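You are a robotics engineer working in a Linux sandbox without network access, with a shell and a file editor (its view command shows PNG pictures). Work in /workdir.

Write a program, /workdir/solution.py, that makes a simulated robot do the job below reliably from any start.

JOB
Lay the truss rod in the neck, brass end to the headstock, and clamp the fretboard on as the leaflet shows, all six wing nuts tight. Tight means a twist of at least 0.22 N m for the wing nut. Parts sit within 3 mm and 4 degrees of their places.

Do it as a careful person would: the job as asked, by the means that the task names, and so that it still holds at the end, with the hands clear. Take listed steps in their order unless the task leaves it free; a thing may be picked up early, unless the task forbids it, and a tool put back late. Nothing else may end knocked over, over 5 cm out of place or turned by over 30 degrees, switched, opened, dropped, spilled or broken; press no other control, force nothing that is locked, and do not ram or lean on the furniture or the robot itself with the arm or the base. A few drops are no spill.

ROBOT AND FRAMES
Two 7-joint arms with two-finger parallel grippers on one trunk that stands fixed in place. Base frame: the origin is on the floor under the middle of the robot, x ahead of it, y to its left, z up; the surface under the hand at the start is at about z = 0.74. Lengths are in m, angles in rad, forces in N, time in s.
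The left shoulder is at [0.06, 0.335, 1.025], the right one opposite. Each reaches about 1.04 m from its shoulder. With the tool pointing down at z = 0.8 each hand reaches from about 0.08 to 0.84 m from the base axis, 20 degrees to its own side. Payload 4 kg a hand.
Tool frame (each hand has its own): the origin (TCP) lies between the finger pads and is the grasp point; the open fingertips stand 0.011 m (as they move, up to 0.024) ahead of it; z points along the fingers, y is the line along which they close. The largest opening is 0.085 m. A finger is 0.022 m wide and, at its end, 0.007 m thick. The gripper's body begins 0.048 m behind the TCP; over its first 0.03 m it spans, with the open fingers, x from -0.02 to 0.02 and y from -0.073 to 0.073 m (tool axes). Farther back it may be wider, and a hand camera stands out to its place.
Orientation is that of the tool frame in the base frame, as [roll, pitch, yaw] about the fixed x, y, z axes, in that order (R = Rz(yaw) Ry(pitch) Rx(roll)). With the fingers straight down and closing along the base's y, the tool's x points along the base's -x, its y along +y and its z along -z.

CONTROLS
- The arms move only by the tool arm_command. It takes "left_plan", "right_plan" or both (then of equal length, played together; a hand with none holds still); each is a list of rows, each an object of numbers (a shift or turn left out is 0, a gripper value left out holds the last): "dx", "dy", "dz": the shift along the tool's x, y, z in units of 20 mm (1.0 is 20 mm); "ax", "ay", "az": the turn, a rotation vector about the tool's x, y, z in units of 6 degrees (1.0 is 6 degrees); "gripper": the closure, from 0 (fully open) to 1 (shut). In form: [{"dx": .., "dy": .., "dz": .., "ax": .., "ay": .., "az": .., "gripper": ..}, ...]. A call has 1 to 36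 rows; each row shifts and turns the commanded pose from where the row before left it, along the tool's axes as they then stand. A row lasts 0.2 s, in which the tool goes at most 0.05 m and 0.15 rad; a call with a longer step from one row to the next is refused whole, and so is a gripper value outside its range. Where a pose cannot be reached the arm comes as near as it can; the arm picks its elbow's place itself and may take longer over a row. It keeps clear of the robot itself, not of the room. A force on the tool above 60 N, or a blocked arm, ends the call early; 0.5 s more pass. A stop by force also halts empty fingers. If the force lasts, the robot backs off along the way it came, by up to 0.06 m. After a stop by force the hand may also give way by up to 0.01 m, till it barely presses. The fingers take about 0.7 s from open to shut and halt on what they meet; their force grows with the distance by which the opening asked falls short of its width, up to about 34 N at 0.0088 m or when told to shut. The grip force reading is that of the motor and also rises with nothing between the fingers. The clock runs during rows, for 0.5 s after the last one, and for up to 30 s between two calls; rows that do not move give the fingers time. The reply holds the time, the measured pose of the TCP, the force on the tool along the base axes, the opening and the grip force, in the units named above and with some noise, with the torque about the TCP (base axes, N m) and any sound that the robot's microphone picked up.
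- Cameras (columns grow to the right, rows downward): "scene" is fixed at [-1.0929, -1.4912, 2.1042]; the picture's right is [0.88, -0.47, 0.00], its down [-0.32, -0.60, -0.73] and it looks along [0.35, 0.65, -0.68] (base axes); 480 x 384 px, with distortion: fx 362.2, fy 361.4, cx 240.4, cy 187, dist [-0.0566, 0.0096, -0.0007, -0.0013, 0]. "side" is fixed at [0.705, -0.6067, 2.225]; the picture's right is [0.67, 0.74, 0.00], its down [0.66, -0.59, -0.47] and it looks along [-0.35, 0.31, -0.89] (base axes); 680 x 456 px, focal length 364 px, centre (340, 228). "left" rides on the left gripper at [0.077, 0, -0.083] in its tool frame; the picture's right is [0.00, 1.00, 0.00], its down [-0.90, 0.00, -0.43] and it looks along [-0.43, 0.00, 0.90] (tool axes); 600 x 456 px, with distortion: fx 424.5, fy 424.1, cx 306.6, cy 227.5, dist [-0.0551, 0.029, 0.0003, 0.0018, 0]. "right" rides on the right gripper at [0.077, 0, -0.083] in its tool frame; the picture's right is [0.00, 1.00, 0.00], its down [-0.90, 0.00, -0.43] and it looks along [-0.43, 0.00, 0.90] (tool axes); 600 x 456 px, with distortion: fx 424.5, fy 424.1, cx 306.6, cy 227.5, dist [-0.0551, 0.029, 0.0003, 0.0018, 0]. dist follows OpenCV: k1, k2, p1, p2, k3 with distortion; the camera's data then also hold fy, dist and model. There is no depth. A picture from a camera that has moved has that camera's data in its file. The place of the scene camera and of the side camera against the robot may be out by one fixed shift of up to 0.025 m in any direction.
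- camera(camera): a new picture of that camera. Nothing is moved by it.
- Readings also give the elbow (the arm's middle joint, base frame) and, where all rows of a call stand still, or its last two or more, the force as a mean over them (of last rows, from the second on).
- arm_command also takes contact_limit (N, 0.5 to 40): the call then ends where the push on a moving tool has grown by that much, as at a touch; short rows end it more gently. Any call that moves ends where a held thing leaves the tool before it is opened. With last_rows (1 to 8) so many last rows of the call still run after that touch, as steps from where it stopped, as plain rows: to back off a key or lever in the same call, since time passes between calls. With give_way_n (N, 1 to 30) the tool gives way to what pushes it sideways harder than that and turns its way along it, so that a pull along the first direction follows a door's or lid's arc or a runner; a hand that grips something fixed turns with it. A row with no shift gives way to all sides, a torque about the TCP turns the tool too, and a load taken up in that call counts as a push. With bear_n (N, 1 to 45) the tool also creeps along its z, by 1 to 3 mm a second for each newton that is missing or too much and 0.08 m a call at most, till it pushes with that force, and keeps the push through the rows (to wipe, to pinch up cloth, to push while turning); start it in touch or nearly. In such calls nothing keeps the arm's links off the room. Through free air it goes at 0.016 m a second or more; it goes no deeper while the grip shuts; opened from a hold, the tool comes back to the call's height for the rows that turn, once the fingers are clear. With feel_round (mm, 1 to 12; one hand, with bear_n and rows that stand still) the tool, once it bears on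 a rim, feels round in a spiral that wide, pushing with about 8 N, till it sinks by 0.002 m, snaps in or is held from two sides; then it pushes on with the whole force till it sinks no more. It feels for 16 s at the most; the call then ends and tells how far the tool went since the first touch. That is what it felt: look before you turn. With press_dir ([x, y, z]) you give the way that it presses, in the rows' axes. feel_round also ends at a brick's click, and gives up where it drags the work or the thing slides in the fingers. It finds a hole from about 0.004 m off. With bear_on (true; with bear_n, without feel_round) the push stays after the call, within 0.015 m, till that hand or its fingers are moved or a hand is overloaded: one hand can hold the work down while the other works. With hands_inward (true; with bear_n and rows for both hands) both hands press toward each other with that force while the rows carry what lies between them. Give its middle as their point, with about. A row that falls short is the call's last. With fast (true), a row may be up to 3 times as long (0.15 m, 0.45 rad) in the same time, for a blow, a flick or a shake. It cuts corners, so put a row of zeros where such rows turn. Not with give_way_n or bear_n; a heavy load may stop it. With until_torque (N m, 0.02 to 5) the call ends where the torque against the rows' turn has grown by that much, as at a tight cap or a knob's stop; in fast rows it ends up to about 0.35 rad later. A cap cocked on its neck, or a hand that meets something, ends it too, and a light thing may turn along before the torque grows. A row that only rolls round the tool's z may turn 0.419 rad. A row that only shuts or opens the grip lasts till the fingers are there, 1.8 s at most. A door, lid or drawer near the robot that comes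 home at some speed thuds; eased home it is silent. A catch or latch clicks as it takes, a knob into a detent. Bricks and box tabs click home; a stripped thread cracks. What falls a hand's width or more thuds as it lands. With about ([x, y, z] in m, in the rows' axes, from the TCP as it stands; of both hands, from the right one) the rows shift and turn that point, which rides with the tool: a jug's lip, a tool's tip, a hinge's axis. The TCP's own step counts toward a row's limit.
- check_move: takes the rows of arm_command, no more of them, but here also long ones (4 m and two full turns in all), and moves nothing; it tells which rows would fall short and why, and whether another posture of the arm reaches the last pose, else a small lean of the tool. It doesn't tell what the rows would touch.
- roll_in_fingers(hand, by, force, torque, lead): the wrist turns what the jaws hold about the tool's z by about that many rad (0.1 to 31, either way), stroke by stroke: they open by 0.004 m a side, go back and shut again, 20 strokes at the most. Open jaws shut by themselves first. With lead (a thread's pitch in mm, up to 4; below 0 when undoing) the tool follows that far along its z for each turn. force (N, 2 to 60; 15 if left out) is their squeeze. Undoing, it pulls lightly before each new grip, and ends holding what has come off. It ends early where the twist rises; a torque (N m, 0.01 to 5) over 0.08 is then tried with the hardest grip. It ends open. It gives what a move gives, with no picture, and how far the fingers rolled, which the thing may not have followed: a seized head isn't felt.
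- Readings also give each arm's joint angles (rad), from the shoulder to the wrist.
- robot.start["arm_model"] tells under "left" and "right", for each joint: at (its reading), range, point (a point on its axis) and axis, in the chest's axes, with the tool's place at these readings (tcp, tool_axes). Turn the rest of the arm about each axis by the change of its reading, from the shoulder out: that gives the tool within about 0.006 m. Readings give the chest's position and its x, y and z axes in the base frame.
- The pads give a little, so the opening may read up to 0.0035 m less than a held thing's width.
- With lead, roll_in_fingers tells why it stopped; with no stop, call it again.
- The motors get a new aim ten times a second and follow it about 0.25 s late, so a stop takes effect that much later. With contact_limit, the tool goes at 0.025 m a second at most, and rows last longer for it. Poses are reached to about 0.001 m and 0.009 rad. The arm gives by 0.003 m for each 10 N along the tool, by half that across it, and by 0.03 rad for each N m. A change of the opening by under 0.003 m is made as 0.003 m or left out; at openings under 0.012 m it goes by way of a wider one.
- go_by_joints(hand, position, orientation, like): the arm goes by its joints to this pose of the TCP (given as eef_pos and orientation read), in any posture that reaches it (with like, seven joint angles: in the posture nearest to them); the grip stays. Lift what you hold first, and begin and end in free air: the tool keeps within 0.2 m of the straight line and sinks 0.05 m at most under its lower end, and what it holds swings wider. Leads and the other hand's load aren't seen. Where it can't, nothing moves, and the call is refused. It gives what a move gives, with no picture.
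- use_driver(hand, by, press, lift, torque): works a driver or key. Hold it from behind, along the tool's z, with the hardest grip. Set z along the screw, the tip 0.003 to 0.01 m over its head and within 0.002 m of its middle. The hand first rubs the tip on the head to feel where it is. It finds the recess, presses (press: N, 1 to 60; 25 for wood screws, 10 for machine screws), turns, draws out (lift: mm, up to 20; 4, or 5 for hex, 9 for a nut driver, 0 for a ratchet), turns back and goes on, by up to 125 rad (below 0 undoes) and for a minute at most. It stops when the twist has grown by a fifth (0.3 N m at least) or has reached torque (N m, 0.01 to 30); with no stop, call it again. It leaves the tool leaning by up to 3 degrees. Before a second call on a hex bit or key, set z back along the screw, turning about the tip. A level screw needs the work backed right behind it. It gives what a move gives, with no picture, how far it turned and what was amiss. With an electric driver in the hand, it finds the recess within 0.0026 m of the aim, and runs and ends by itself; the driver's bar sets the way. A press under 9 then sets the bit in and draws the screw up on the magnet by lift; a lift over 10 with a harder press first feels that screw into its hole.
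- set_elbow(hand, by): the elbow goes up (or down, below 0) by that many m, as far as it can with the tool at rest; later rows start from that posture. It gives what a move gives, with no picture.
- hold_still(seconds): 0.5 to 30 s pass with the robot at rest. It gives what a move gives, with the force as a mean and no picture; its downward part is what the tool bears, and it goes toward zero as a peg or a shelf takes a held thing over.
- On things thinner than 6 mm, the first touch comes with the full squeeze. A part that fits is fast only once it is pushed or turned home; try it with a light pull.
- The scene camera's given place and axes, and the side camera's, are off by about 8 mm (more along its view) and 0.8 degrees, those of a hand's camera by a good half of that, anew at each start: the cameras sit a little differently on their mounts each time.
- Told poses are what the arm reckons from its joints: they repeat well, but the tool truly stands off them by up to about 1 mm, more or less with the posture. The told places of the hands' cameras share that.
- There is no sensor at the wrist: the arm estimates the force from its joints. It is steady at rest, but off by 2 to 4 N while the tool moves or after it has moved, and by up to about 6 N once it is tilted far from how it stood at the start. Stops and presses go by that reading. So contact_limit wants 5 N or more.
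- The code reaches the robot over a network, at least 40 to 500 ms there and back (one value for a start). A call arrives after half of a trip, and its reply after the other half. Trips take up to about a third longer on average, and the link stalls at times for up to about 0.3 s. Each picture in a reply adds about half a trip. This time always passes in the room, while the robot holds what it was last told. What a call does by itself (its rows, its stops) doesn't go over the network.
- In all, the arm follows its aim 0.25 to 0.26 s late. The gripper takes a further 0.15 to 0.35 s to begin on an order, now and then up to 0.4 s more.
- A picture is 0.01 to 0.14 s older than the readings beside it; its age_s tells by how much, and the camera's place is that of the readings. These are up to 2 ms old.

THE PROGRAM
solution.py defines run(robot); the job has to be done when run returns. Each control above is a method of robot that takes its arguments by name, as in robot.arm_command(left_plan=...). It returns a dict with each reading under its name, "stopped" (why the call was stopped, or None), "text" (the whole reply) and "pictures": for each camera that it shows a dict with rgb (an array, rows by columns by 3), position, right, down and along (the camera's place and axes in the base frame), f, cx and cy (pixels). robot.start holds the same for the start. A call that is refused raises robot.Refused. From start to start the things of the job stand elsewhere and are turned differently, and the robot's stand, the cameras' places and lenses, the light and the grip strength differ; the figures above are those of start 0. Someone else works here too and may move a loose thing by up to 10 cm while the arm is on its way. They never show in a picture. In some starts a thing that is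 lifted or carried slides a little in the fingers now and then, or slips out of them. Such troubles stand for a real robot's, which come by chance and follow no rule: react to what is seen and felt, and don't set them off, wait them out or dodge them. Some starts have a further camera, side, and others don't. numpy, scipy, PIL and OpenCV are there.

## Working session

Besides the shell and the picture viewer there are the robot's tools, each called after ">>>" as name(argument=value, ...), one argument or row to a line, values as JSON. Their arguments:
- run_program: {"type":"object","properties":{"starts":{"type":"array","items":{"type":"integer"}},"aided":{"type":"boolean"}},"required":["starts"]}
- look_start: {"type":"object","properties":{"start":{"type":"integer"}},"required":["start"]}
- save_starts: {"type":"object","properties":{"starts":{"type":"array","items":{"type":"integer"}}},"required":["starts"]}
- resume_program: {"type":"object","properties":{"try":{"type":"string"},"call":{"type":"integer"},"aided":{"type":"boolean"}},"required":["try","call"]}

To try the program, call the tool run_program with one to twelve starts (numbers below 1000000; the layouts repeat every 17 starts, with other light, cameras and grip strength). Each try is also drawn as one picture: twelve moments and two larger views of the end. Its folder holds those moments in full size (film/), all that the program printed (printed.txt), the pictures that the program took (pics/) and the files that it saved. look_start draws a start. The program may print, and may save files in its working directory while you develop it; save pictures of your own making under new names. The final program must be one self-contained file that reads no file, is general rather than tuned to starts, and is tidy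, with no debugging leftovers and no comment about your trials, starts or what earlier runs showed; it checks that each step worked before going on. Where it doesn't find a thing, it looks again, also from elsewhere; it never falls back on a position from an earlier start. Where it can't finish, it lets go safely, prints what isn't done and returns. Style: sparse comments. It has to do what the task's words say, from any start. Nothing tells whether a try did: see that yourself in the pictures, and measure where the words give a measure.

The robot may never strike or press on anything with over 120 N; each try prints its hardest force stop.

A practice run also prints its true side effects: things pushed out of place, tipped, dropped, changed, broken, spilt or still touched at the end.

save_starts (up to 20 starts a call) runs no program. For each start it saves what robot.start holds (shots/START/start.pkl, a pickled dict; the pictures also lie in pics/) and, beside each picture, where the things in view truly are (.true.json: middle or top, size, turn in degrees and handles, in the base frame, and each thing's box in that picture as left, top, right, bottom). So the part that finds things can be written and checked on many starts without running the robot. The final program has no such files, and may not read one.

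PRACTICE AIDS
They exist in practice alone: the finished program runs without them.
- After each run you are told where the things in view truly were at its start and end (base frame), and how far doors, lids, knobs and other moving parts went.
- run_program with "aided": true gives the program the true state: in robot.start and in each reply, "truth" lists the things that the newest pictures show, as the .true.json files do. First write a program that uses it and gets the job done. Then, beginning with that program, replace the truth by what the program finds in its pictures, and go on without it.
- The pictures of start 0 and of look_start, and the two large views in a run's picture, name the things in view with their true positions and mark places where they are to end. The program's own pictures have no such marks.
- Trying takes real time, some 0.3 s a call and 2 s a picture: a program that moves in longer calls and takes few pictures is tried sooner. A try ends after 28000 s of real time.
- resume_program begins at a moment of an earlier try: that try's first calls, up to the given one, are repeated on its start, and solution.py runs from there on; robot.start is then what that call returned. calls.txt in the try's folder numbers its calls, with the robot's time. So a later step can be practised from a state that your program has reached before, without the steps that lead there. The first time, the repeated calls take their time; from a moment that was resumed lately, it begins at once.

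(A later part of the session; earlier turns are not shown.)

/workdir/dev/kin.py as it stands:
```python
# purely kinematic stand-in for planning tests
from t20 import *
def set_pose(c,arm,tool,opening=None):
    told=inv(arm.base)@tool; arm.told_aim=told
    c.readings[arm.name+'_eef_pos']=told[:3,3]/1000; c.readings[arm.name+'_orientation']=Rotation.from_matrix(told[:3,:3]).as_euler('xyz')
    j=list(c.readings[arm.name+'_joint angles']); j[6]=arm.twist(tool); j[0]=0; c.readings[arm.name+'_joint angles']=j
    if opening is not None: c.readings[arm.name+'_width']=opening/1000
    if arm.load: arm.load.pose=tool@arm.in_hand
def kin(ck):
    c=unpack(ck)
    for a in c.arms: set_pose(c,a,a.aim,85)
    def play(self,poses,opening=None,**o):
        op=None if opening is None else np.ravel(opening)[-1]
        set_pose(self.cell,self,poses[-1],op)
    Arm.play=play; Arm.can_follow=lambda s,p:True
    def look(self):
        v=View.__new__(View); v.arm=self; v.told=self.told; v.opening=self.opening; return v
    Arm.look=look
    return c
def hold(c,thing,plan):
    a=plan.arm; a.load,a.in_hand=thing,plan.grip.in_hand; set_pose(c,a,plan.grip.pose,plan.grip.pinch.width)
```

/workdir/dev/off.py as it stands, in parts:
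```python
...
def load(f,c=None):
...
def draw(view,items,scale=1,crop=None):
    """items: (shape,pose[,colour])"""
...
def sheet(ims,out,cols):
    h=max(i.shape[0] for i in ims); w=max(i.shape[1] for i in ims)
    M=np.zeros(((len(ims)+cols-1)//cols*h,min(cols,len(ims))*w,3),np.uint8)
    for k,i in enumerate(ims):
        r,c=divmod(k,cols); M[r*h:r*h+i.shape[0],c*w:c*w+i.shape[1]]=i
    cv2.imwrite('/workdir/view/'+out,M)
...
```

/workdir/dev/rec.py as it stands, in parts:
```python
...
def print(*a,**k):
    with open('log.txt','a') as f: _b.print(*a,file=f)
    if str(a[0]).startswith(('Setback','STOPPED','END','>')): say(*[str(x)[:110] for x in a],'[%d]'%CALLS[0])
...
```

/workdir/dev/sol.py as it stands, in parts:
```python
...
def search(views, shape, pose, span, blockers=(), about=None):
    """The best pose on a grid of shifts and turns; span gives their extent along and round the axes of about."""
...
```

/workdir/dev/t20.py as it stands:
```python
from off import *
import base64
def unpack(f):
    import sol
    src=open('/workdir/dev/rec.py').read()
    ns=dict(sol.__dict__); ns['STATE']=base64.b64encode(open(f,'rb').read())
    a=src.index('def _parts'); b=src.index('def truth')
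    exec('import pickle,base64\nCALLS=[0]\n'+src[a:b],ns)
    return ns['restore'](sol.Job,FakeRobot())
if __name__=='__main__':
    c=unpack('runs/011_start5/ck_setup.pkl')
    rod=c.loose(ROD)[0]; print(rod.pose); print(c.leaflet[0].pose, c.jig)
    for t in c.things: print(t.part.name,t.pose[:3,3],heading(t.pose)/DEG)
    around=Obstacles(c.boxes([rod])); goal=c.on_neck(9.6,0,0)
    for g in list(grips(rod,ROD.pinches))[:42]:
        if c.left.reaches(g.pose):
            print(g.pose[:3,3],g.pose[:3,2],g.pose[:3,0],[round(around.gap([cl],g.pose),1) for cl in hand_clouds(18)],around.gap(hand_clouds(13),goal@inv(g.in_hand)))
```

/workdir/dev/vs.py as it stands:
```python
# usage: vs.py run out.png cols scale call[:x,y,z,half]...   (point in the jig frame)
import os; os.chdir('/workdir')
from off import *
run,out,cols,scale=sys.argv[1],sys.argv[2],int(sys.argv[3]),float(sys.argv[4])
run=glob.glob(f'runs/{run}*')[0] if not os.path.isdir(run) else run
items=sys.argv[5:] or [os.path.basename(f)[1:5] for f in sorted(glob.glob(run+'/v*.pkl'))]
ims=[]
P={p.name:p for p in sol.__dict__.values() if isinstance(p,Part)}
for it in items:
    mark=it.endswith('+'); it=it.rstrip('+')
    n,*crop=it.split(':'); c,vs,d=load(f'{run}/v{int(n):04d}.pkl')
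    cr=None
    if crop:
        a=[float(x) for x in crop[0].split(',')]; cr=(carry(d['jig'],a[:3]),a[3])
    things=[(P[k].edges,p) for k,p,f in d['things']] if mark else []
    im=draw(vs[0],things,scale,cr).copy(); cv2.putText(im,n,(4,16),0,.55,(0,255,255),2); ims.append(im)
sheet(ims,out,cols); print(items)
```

```bash
cd /workdir && grep -h "take truss\|locate truss\|in hand, 3" runs/04[23]_start*/log.txt | cut -c1-110 | head -60; ls runs/043_start25/v*.pkl | head -24 | tr '\n' ' '
```

```text
  [58] take truss rod [749.32 329.38 748.15] yaw 90.9 tilt 0.0 left: width 6 open 18 lean 0 twist 1.5 stretch 
   [73] in hand, 3 views: share 1.00 slid 3.1 [ 0.4  0.2 -2.1 -0.  -0.2  0.2]
   [167] in hand, 3 views: share 0.90 slid 1.2 [-0.1  0.2 -0.1  0.1  0.   0. ]
   [214] in hand, 3 views: share 0.73 slid 2.0 [ 0.3 -0.3 -0.7 -0.  -0.  -0.3]
  [58] take truss rod [767.53 286.74 748.03] yaw 91.9 tilt 0.0 left: width 6 open 18 lean 0 twist 1.5 stretch 
   [73] in hand, 3 views: share 1.00 slid 2.4 [-0.6  0.2 -0.3 -0.1  0.3 -0. ]
   [162] in hand, 3 views: share 0.81 slid 2.1 [ 0.4 -0.  -0.8  0.   0.2 -0. ]
   [200] in hand, 3 views: share 0.70 slid 1.5 [-0.7 -0.3  0.1 -0.  -0.2 -0. ]
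  [58] take truss rod [751.98 327.24 748.32] yaw 89.8 tilt 0.0 left: width 6 open 18 lean 0 twist 1.6 stretch 
   [73] in hand, 3 views: share 1.00 slid 1.9 [ 0.4  0.4 -1.4 -0.2  0.3 -0. ]
   [165] in hand, 3 views: share 0.80 slid 0.9 [-0.1  0.5  0.6  0.  -0.  -0.1]
   [206] in hand, 3 views: share 0.84 slid 1.0 [-0.   0.1 -0.   0.1 -0.2 -0. ]
  [58] take truss rod [746.16 336.2  748.5 ] yaw 88.2 tilt 0.0 left: width 6 open 18 lean 0 twist 1.6 stretch 
   [73] in hand, 3 views: share 1.00 slid 2.6 [ 0.6  0.2 -0.3  0.   0.4  0.1]
   [167] in hand, 3 views: share 0.75 slid 1.2 [-0.5  0.2 -0.  -0.  -0.   0.3]
   [207] in hand, 3 views: share 0.84 slid 1.6 [-0.5  0.2 -0.4  0.   0.2 -0.1]
  [58] take truss rod [739.7  204.92 748.53] yaw 88.9 tilt 0.0 left: width 6 open 18 lean 0 twist 1.4 stretch 
   [73] in hand, 3 views: share 1.00 slid 0.9 [ 0.4  0.2 -0.3  0.   0.1 -0.1]
   [156] in hand, 3 views: share 0.82 slid 1.3 [-0.4  0.3 -0.1  0.   0.1  0.2]
   [188] in hand, 3 views: share 0.78 slid 1.1 [-0.1 -0.1  0.5  0.   0.3  0. ]
  [58] take truss rod [749.02 447.1  748.37] yaw 88.5 tilt 0.0 left: width 6 open 18 lean 0 twist 1.8 stretch 
   [73] in hand, 3 views: share 1.00 slid 2.0 [ 1.   0.4 -1.2  0.   0.1  0. ]
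   [166] in hand, 3 views: share 0.74 slid 1.2 [-0.   0.1 -0.4  0.  -0.1  0.2]
   [212] in hand, 3 views: share 0.84 slid 1.1 [-0.8 -0.1  0.5 -0.   0.1  0. ]
  [58] take truss rod [752.68 132.61 748.63] yaw 92.4 tilt 0.0 left: width 6 open 18 lean 0 twist 1.2 stretch 
   [73] in hand, 3 views: share 0.85 slid 1.1 [-0.7 -0.2 -0.5  0.   0.   0.2]
   [163] in hand, 3 views: share 0.75 slid 1.5 [-1.3  0.  -0.2 -0.1  0.1 -0.2]
   [195] in hand, 3 views: share 0.86 slid 7.9 [ 1.6 -0.2  3.6 -0.   1.1 -0.1]
  [58] take truss rod [761.96 237.63 748.85] yaw 91.1 tilt 0.0 left: width 6 open 18 lean 0 twist 1.4 stretch 
   [73] in hand, 3 views: share 1.00 slid 1.5 [ 0.6 -0.1 -1.4  0.  -0.   0.1]
   [162] in hand, 3 views: share 0.89 slid 2.1 [ 0.4  0.3 -0.3  0.   0.2 -0.1]
   [206] in hand, 3 views: share 0.77 slid 2.3 [-1.1 -0.4  0.9  0.   0.2 -0.4]
  [58] take truss rod [757.77 319.91 748.74] yaw 88.3 tilt 0.0 left: width 6 open 18 lean 0 twist 1.6 stretch 
   [73] in hand, 3 views: share 0.94 slid 2.0 [-0.9 -0.1 -1.6  0.   0.   0.1]
   [174] in hand, 3 views: share 0.82 slid 1.6 [ 0.1  0.3 -0.7  0.   0.1  0.2]
   [214] in hand, 3 views: share 0.80 slid 2.5 [-0.2  0.3 -0.8 -0.1 -0.2 -0.4]
  [58] take truss rod [766.47 198.35 749.14] yaw 90.5 tilt 0.0 left: width 6 open 18 lean 0 twist 1.4 stretch 
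   [96] locate truss rod False share 1.00 at [708. 144. 744.] moved 0.0
  [115] take truss rod [712.75 161.93 770.45] yaw 91.1 tilt 0.0 left: width 6 open 18 lean 0 twist 1.3 stretch
   [130] in hand, 3 views: share 0.99 slid 3.0 [-0.8  0.2 -2.  -0.1  0.   0.1]
   [214] in hand, 3 views: share 0.86 slid 2.0 [ 0.2  0.  -0.4 -0.1  0.1  0.3]
   [250] in hand, 3 views: share 0.96 slid 1.1 [ 0.4 -0.5  0.5 -0.   0.1  0. ]
  [58] take truss rod [749.67 329.37 748.06] yaw 90.9 tilt 0.0 left: width 6 open 18 lean 0 twist 1.5 stretch 
   [73] in hand, 3 views: share 1.00 slid 2.1 [ 0.8  0.3 -1.8  0.1 -0.1  0.2]
   [156] in hand, 3 views: share 0.80 slid 0.7 [-0.1  0.7  0.1  0.1 -0.   0. ]
   [194] in hand, 3 views: share 0.82 slid 1.0 [-0.5 -0.1 -0.3  0.   0.1  0. ]
  [58] take truss rod [752.07 326.89 748.39] yaw 89.8 tilt 0.0 left: width 6 open 18 lean 0 twist 1.6 stretch 
   [73] in hand, 3 views: share 1.00 slid 1.3 [ 0.   0.4 -0.5  0.  -0.2  0. ]
   [167] in hand, 3 views: share 0.81 slid 1.3 [-0.6  0.7 -0.1  0.   0.  -0.1]
   [199] in hand, 3 views: share 0.86 slid 1.6 [-0.3  0.1 -0.8  0.1 -0.3 -0.2]
   [61] locate truss rod True share 0.54 at [749. 425. 745.] moved 0.6
  [61] take truss rod [748.66 425.14 749.01] yaw -91.6 tilt 0.0 left: width 6 open 18 lean 0 twist -1.4 stretc
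   [77] in hand, 3 views: share 0.55 slid 1.5 [-0.9  0.3 -0.9  0.1 -0.1  0. ]
   [134] locate truss rod True share 0.46 at [557. 199. 775.] moved 10.7
   [196] locate truss rod True share 0.62 at [557. 199. 775.] moved 10.4
   [227] locate truss rod True share 0.65 at [556. 205. 774.] moved 9.7
   [261] locate truss rod True share 0.52 at [557. 214. 774.] moved 10.1
   [322] locate truss rod True share 0.67 at [557. 214. 788.] moved 0.5
  [58] take truss rod [752.52 132.09 748.92] yaw 92.4 tilt 0.0 left: width 6 open 18 lean 0 twist 1.2 stretch 
   [73] in hand, 3 views: share 1.00 slid 1.4 [-1.4 -0.1  0.5 -0.1  0.3 -0. ]
runs/043_start25/v0005.pkl runs/043_start25/v0008.pkl runs/043_start25/v0013.pkl runs/043_start25/v0016.pkl runs/043_start25/v0019.pkl runs/043_start25/v0022.pkl runs/043_start25/v0025.pkl runs/043_start25/v0028.pkl runs/043_start25/v0031.pkl runs/043_start25/v0034.pkl runs/043_start25/v0039.pkl runs/043_start25/v0042.pkl runs/043_start25/v0045.pkl runs/043_start25/v0048.pkl runs/043_start25/v0051.pkl runs/043_start25/v0054.pkl runs/043_start25/v0058.pkl runs/043_start25/v0061.pkl runs/043_start25/v0064.pkl runs/043_start25/v0071.pkl runs/043_start25/v0074.pkl runs/043_start25/v0077.pkl runs/043_start25/v0097.pkl runs/043_start25/v0100.pkl 
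```

```bash
cd /workdir && python3 dev/vs.py 043_start25 a.png 3 0.8 5 8 13 16 58+ 97+; cat dev/t35.py
```

```text
['5', '8', '13', '16', '58+', '97+']
# stock from the first survey of a run
from t20 import *
import os
for run in sys.argv[1:]:
    run=glob.glob('runs/'+run+'*')[0]
    c=unpack(run+'/ck_00.pkl'); vs=[]
    for f in sorted(glob.glob(run+'/v*.pkl'))[:4]: vs+=load(f,c)[1]
    c.things=[]; t=time.time(); c.take_stock(vs)
    print(run[5:],'%.0fs'%(time.time()-t),' '.join('%s(%.0f,%.0f,%.0f)'%(t.part.name.split()[-1][:4],*t.middle) for t in c.things))
```

View /workdir/view/a.png

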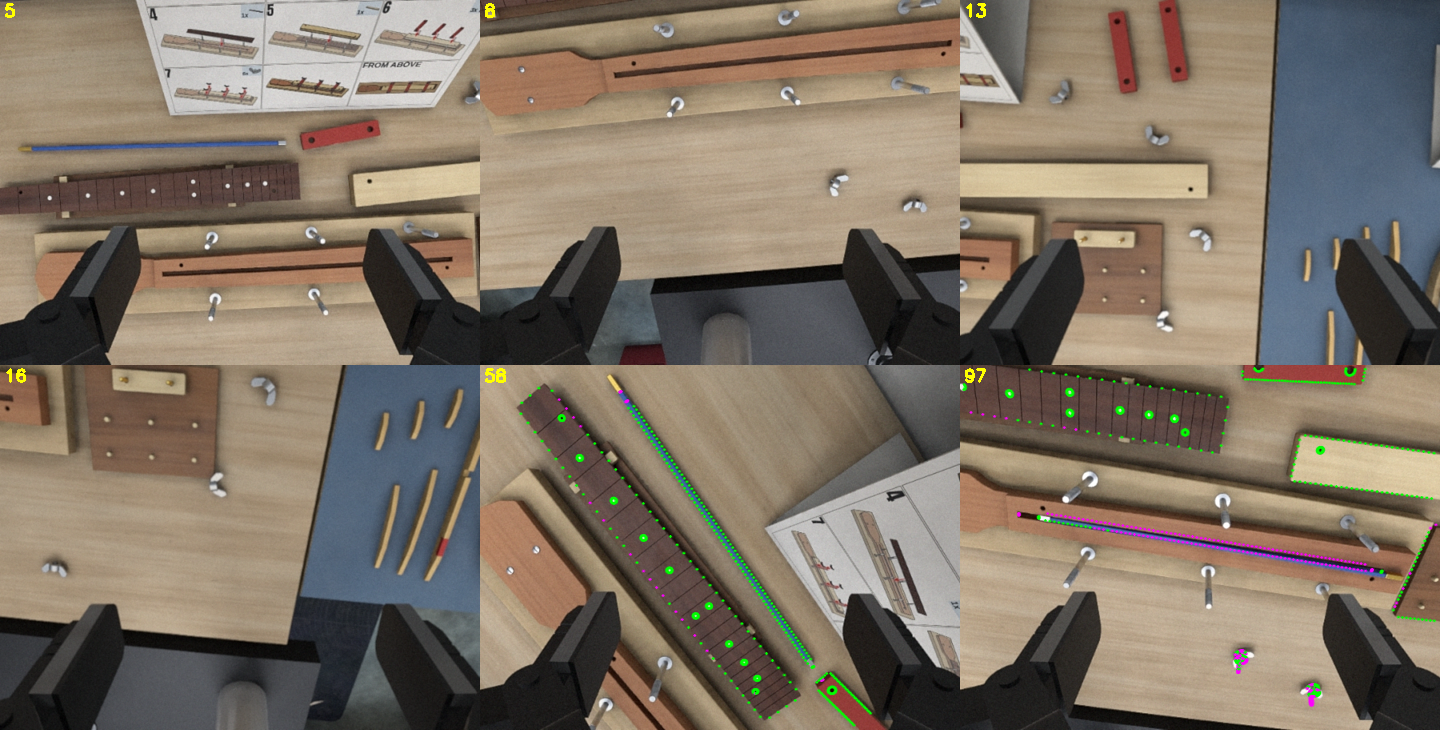

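```bash
cd /workdir && cat > dev/gstat.py <<'E'
import glob,re,sys
from collections import defaultdict,Counter
S=defaultdict(Counter); bad=[]
for f in sorted(sum((glob.glob('runs/%s_start*/log.txt'%p) for p in sys.argv[1:]),[])):
    L=open(f).read().split('\n')
    for i,l in enumerate(L):
        m=re.search(r'take wing nut \[(.*?)\] yaw (\S+) tilt (\S+) (\w+): width (\d+)( ROUGH)? open \d+ lean (\d+)',l)
        if not m: continue
        z=float(m[1].split()[2]); res='ok'
        for n in L[i+1:i+8]:
            if 'take ' in n or n.startswith('##'): break
            if n.startswith('Setback'): res=re.sub(r'\d+','N',n[9:40]); break
        key=(('rough' if m[6] else m[5]),'lean>=30' if int(m[7])>=30 else 'lean<30','board' if z>753 and float(m[3])>45 else 'bench')
        S[key][res]+=1
        if res!='ok' and 'moved' not in res: bad.append((f[5:16],l[:8].strip(),key,res))
for k in sorted(S): print(k,dict(S[k]))
E
python3 dev/gstat.py 042 043
```

```text
('17', 'lean<30', 'bench') {'ok': 102, 'a wing nut has slid in the fing': 1, 'the wing nut has moved.': 2}
('17', 'lean<30', 'board') {'ok': 1}
('18', 'lean<30', 'bench') {'ok': 21, 'the jaws closed to N mm on the': 1, 'the wing nut slipped out of the': 1}
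('18', 'lean<30', 'board') {'ok': 6}
('18', 'lean>=30', 'bench') {'ok': 3, 'the jaws closed to N mm on the': 9}
('18', 'lean>=30', 'board') {'ok': 2}
('38', 'lean>=30', 'bench') {'ok': 50, 'the wing nut slipped out of the': 3, 'the jaws closed to N mm on the ': 1}
('38', 'lean>=30', 'board') {'the jaws closed to N mm on the': 1, 'ok': 2, 'the jaws closed to N mm on the ': 1}
('39', 'lean<30', 'bench') {'ok': 16, 'the jaws closed to N mm on the ': 1}
('39', 'lean<30', 'board') {'the jaws closed to N mm on the': 1}
('39', 'lean>=30', 'bench') {'ok': 44, 'the wing nut slipped out of the': 5, 'the jaws closed to N mm on the ': 1, 'the wing nut is not where it wa': 1, 'the wing nut has moved.': 1}
('rough', 'lean<30', 'bench') {'ok': 4}
('rough', 'lean<30', 'board') {'ok': 2, 'the jaws closed to N mm on the ': 1}
('rough', 'lean>=30', 'bench') {'ok': 2, 'the wing nut slipped out of the': 1}
('rough', 'lean>=30', 'board') {'ok': 1}
```

```bash
cd /workdir && python3 - <<'E'
import sys; sys.path.insert(0,'dev')
from t36 import *
ims=[]
for run,calls,p in (('043_start34',(385,388,428,431),(555,-175,755)),('043_start26',(287,290,354,357),None),('043_start26',(374,377,394,397),(397,0,750))):
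    for n in calls:
        c,vs,d=load(glob.glob('runs/'+run+'*')[0]+'/v%04d.pkl'%n)
        q=p or ((489,-381,750) if n<300 else (549,-486,760))
        im=draw(vs[0],[],2,(np.array(q,float),85)).copy(); cv2.putText(im,run[-2:]+':%d'%n,(4,16),0,.55,(0,255,255),2); ims.append(im)
sheet(ims,'a.png',4)
E
```

```text
(no output)
```

View /workdir/view/a.png

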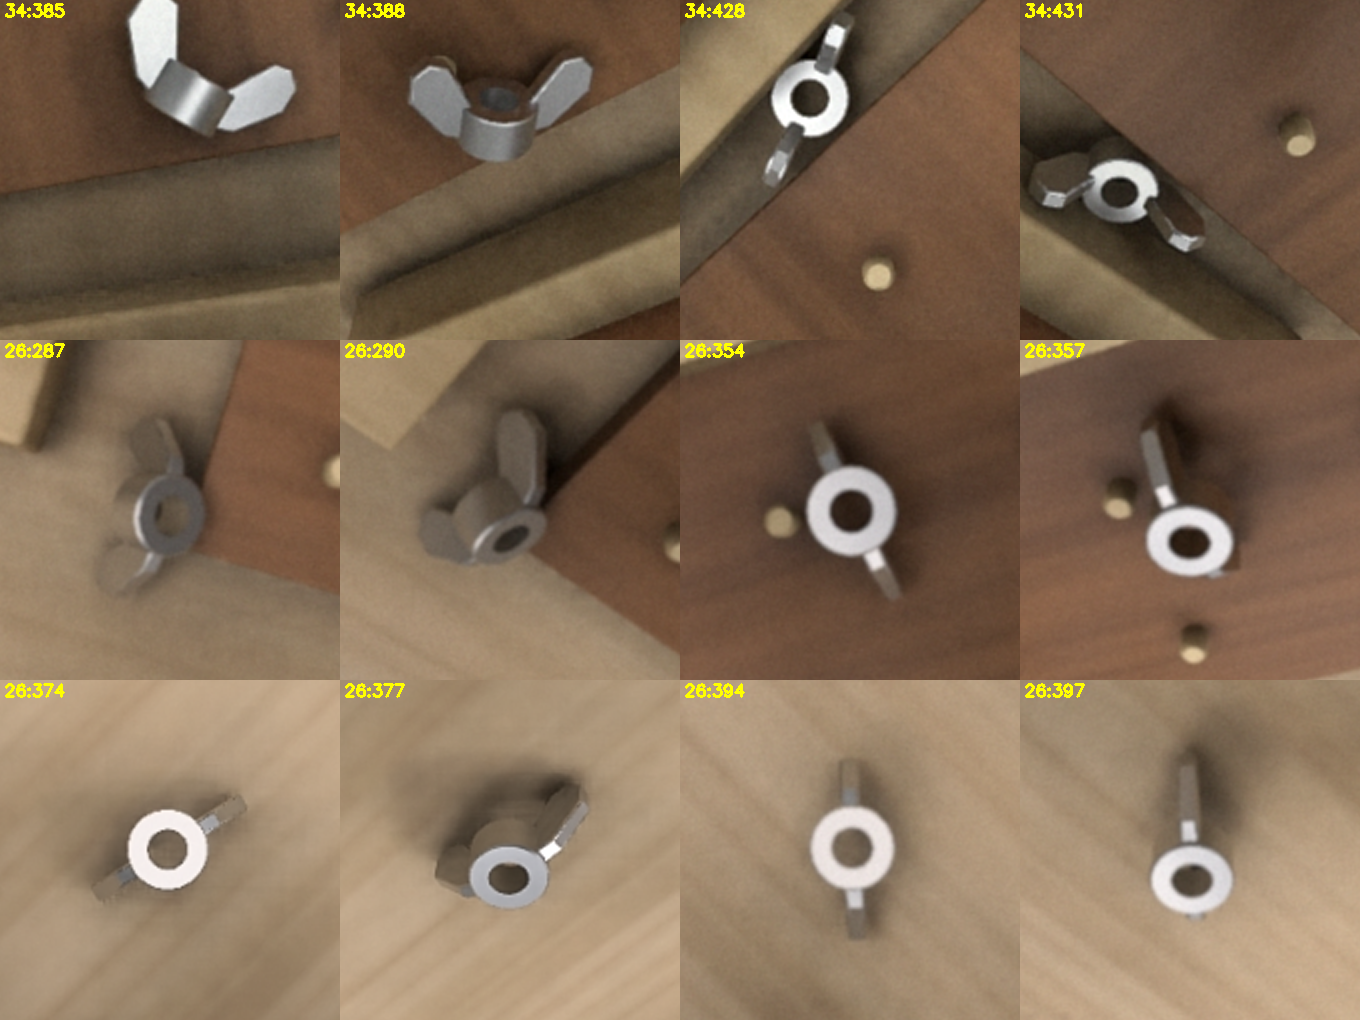

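```bash
cd /workdir && python3 - <<'E'
import glob,re
for f in sorted(glob.glob('runs/04[0-3]_start*/log.txt')+glob.glob('runs/03[5-9]_start*/log.txt'),key=lambda f:(f.split('_')[1],f)):
    L=open(f).read().split('\n'); last=None; n=0
    for i,l in enumerate(L):
        if 'take ' in l: last=l; n+=1
        if 'slipped out' in l:
            m=re.search(r'\[(\d+)\] take (.*?) \[.*width (\d+).*? lean (\d+)',last); s=[x for x in L[max(0,i-3):i] if 'stopped' in x]
            k=re.search(r'\[(\d+)\].*row (\d+)',s[-1]) if s else None
            print(f[5:16],'take#',n,m[2],'w',m[3],'lean',m[4],'calls after',k and int(k[1])-int(m[1]),'row',k and k[2],[x.strip() for x in L[i-4:i] if 'got' in x])
E
awk '/## step 4/,/## step 6/' runs/043_start33/log.txt | cut -c1-220 | head -20
```

```text
042_start19 take# 20 wing nut w 38 lean 54 calls after 8 row 5 ['got width 38.9']
042_start20 take# 7 clamp bar w 25 lean 0 calls after 6 row 5 []
042_start20 take# 8 clamp bar w 25 lean 20 calls after 8 row 1 ['got width 23.8']
042_start20 take# 18 wing nut w 39 lean 36 calls after 8 row 7 ['got width 38.6']
043_start20 take# 15 wing nut w 38 lean 54 calls after 8 row 5 ['got width 38.6']
043_start20 take# 20 wing nut w 38 lean 54 calls after 8 row 12 ['got width 38.2']
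042_start26 take# 9 wing nut w 39 lean 30 calls after 8 row 1 ['got width 32.8']
042_start26 take# 18 wing nut w 39 lean 30 calls after 9 row 5 ['got width 38.8']
042_start29 take# 1 truss rod w 6 lean 0 calls after 8 row 13 ['got width 5.9']
042_start29 take# 12 wing nut w 39 lean 30 calls after 6 row 5 []
043_start31 take# 17 wing nut w 39 lean 45 calls after 8 row 18 ['got width 39.5']
043_start33 take# 13 wing nut w 18 lean 20 calls after 8 row 13 ['got width 18.3']
043_start34 take# 12 wing nut w 39 lean 30 calls after 8 row 9 ['got width 38.7']
## step 4 put call 171 t=288
  [176] take caul [ 677.44 -252.49  762.71] yaw 90.8 tilt 0.0 right: width 50 open 60 lean 0 twist 1.4 stretch 628 cost 1.2 -> goal tilt 0 lean 0 twist 0.9
     got width 50.0
   [191] in hand, 3 views: share 0.90 slid 1.4 [ 0.3 -0.2  0.5 -0.1  0.3 -0.1]
   [203] in hand, 1 views: share 0.82 slid 1.0 [-0.1 -0.  -0.3  0.   0.2  0.1]
   [203] lowered True: off [ 0.9  0.4 -0.5] F [ 0.8  1.1 -0.7]
   [205] unwound right [ 0.47  1.03 -0.59  0.92  0.52  1.32  0.62] -> [ 0.47  1.03 -0.59  0.92  0.52  1.32  0.62] at [558.  76. 859.]
Setback: the right hand has no free way.
   [214] seated caul True share 0.97 off 1.7 [ 0.5 -0.2 -0.9 -0.1 -0.  -0.1]
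## step 5 put call 215 t=368
  [220] take clamp bar [750.59 -54.5  751.1 ] yaw 89.3 tilt 0.0 right: width 25 open 37 lean 20 twist 1.3 stretch 711 cost 1.7 -> goal tilt 0 lean 20 twist -0.6
     got width 24.8
   [229] in hand, 1 views: share 0.65 slid 1.3 [-0.3 -0.2 -0.8 -0.   0.5  0. ]
   [232] lowered True: off [0.4 0.4 0.8] F [2.1 0.1 0.3]
   [237] seated clamp bar True share 0.93 off 1.4 [ 0.6  0.5  0.9 -0.   0.1 -0.2]
## step 6 put call 238 t=414
```

```bash
cd /workdir && cat dev/t30.py dev/t31.py; ls -la data | head -20; du -sh runs; df -h . | tail -1; grep -h "locate wing nut" runs/04[23]_start*/log.txt | awk '{print $5,$7}' | sort | uniq -c | sort -k3 | head -40 | tr '\n' ';'
```

```text
from off import *
import re,os
from multiprocessing import Pool
cases=[]
for run in sorted(glob.glob('runs/0[23]*')):
    f=run+'/log.txt' if os.path.exists(run+'/log.txt') else run+'/printed.txt'
    if not os.path.exists(f): continue
    for m in re.finditer(r'\[(\d+)\] take wing nut \[([^\]]*)\] yaw (\S+) tilt (\S+)',open(f).read()):
        n=int(m[1]); a,b=f'{run}/v{n-2:04d}.pkl',f'{run}/v{n:04d}.pkl'
        if os.path.exists(a) and os.path.exists(b): cases.append((a,b,np.array(m[2].split(),float),float(m[4])))
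def get(case):
    c,v1,d=load(case[0]); _,v2,_=load(case[1],c); views=v1+v2
    c.level=d['jig'][2,3]-NECK_TOP
    # aim point of the two views
    A=np.zeros((3,3));B=np.zeros(3)
    for v in views:
        o,u=v.camera[:3,3],v.camera[:3,2]; M=np.eye(3)-np.outer(u,u); A+=M;B+=M@o
    return c,views,np.linalg.solve(A,B)
def one(case):
    c,views,point=get(case)
    if norm(point-case[2])>30: return None
    pose,score=fit_nut(views,point,c.level)
    p1,s1=refine(views,NUT_EDGES,pose,(1,1,1,.1,.1,.1),reaches=(3,2,2))
    low=lambda p:carry(p,NUT_POINTS)[:,2].min()-c.level
    return case[0][5:],score,pose,p1,s1,low(pose),low(p1)
if __name__=='__main__':
    R=[r for r in Pool(8).map(one,cases) if r]; print(len(cases),len(R))
    pickle.dump(R,open('dev/nutfits.pkl','wb'))
    for n,score,p0,p1,s1,l0,l1 in R:
        t=tilt_of(p1)/DEG
        if min(abs(t-x) for x in (0,90))>4 or s1<.62 or min(abs(l1),abs(l1-9))>1.2: print(n,'score %.0f tilt %.0f->%.0f low %.1f->%.1f share %.2f'%(score,tilt_of(p0)/DEG,t,l0,l1,s1))
    print(np.percentile([r[4] for r in R],[0,10,50,90]))
from t30 import *
def one(case):
    c,views,point=get(case)
    if norm(point-case[2])>30: return None
    out=[]
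    for k in range(2):
        p,s=fit_nut(views,point+np.random.default_rng(k).normal(size=3)*(3,3,0),c.level)
        out.append((round(tilt_of(p)/DEG),round(float(s),2),round(float(carry(p,NUT_POINTS)[:,2].min()-c.level),1)))
    return case[0][5:],out
if __name__=='__main__':
    for n,out in [r for r in Pool(2).map(one,cases) if r]:
        if any(min(abs(o[0]-x) for x in (0,90))>1 or o[1]<.68 or min(abs(o[2]),abs(o[2]-9))>.8 for o in out): print(n,out)
total 35004
drwxr-xr-x  4 agent agent    4096 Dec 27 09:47 .
drwxr-xr-x 10 agent agent    4096 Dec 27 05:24 ..
-rw-r--r--  1 agent agent 4632652 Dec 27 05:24 cal0.pkl
-rw-r--r--  1 agent agent 4366536 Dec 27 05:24 cal1.pkl
-rw-r--r--  1 agent agent 4265200 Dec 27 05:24 cal14.pkl
-rw-r--r--  1 agent agent 4694877 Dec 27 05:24 cal5.pkl
-rw-r--r--  1 agent agent 4487066 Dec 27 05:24 cal8.pkl
-rw-r--r--  1 agent agent 4615122 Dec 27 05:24 cal9.pkl
drwxr-xr-x  2 agent agent    4096 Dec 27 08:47 src_037
drwxr-xr-x  2 agent agent    4096 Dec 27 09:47 src_042
-rw-r--r--  1 agent agent 1504467 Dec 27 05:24 survey0.pkl
-rw-r--r--  1 agent agent 1402714 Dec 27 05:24 survey1.pkl
-rw-r--r--  1 agent agent 1365803 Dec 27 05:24 survey14.pkl
-rw-r--r--  1 agent agent 1509969 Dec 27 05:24 survey5.pkl
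-rw-r--r--  1 agent agent 1454039 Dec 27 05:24 survey8.pkl
-rw-r--r--  1 agent agent 1499928 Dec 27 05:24 survey9.pkl
4.5G	runs
/dev/vda        252G  5.9G   76G   8% /
      8 False 0.00;      1 False 0.10;      1 False 0.25;      1 False 0.27;      2 False 0.36;      1 True 0.46;      1 True 0.49;      1 True 0.56;      1 True 0.58;      1 True 0.59;      1 True 0.61;      1 True 0.62;      2 True 0.63;      1 True 0.64;      3 True 0.66;      2 True 0.67;      1 True 0.68;      3 True 0.69;      1 True 0.76;      3 True 0.79;      1 True 0.80;      1 True 0.81;      2 True 0.82;      1 True 0.84;      1 True 0.85;      1 True 0.86;      1 True 0.87;      1 True 0.88;
```

```bash
cd /workdir && cat > dev/t40.py <<'E'
# hard nut cases
from t36 import *
import re
def cases(limit=.62):
    out=[]
    for f in sorted(glob.glob('runs/04[23]_start*/log.txt')):
        for m in re.finditer(r'\[(\d+)\] locate wing nut (\w+) share (\S+) at \[(.*?)\]',open(f).read()):
            if float(m[3])<limit and '043_start25' not in f: out.append((f[5:16],int(m[1]),np.array(m[4].split(),float),float(m[3])))
    return out
if __name__=='__main__':
    ims=[]
    for run,call,p,s in cases():
        fs=[f for f in sorted(glob.glob('runs/%s/v*.pkl'%run)) if int(f[-8:-4])<=call][-2:]
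        for f in fs:
            c,vs,d=load(f); im=draw(vs[0],[],1.2,(p,75)).copy(); cv2.putText(im,'%s %s %.2f'%(run[1:3]+run[-2:],f[-8:-4],s),(4,14),0,.45,(0,255,255),1); ims.append(im)
    sheet(ims,'a.png',8); print(len(ims))
E
python3 dev/t40.py
```

```text
32
```

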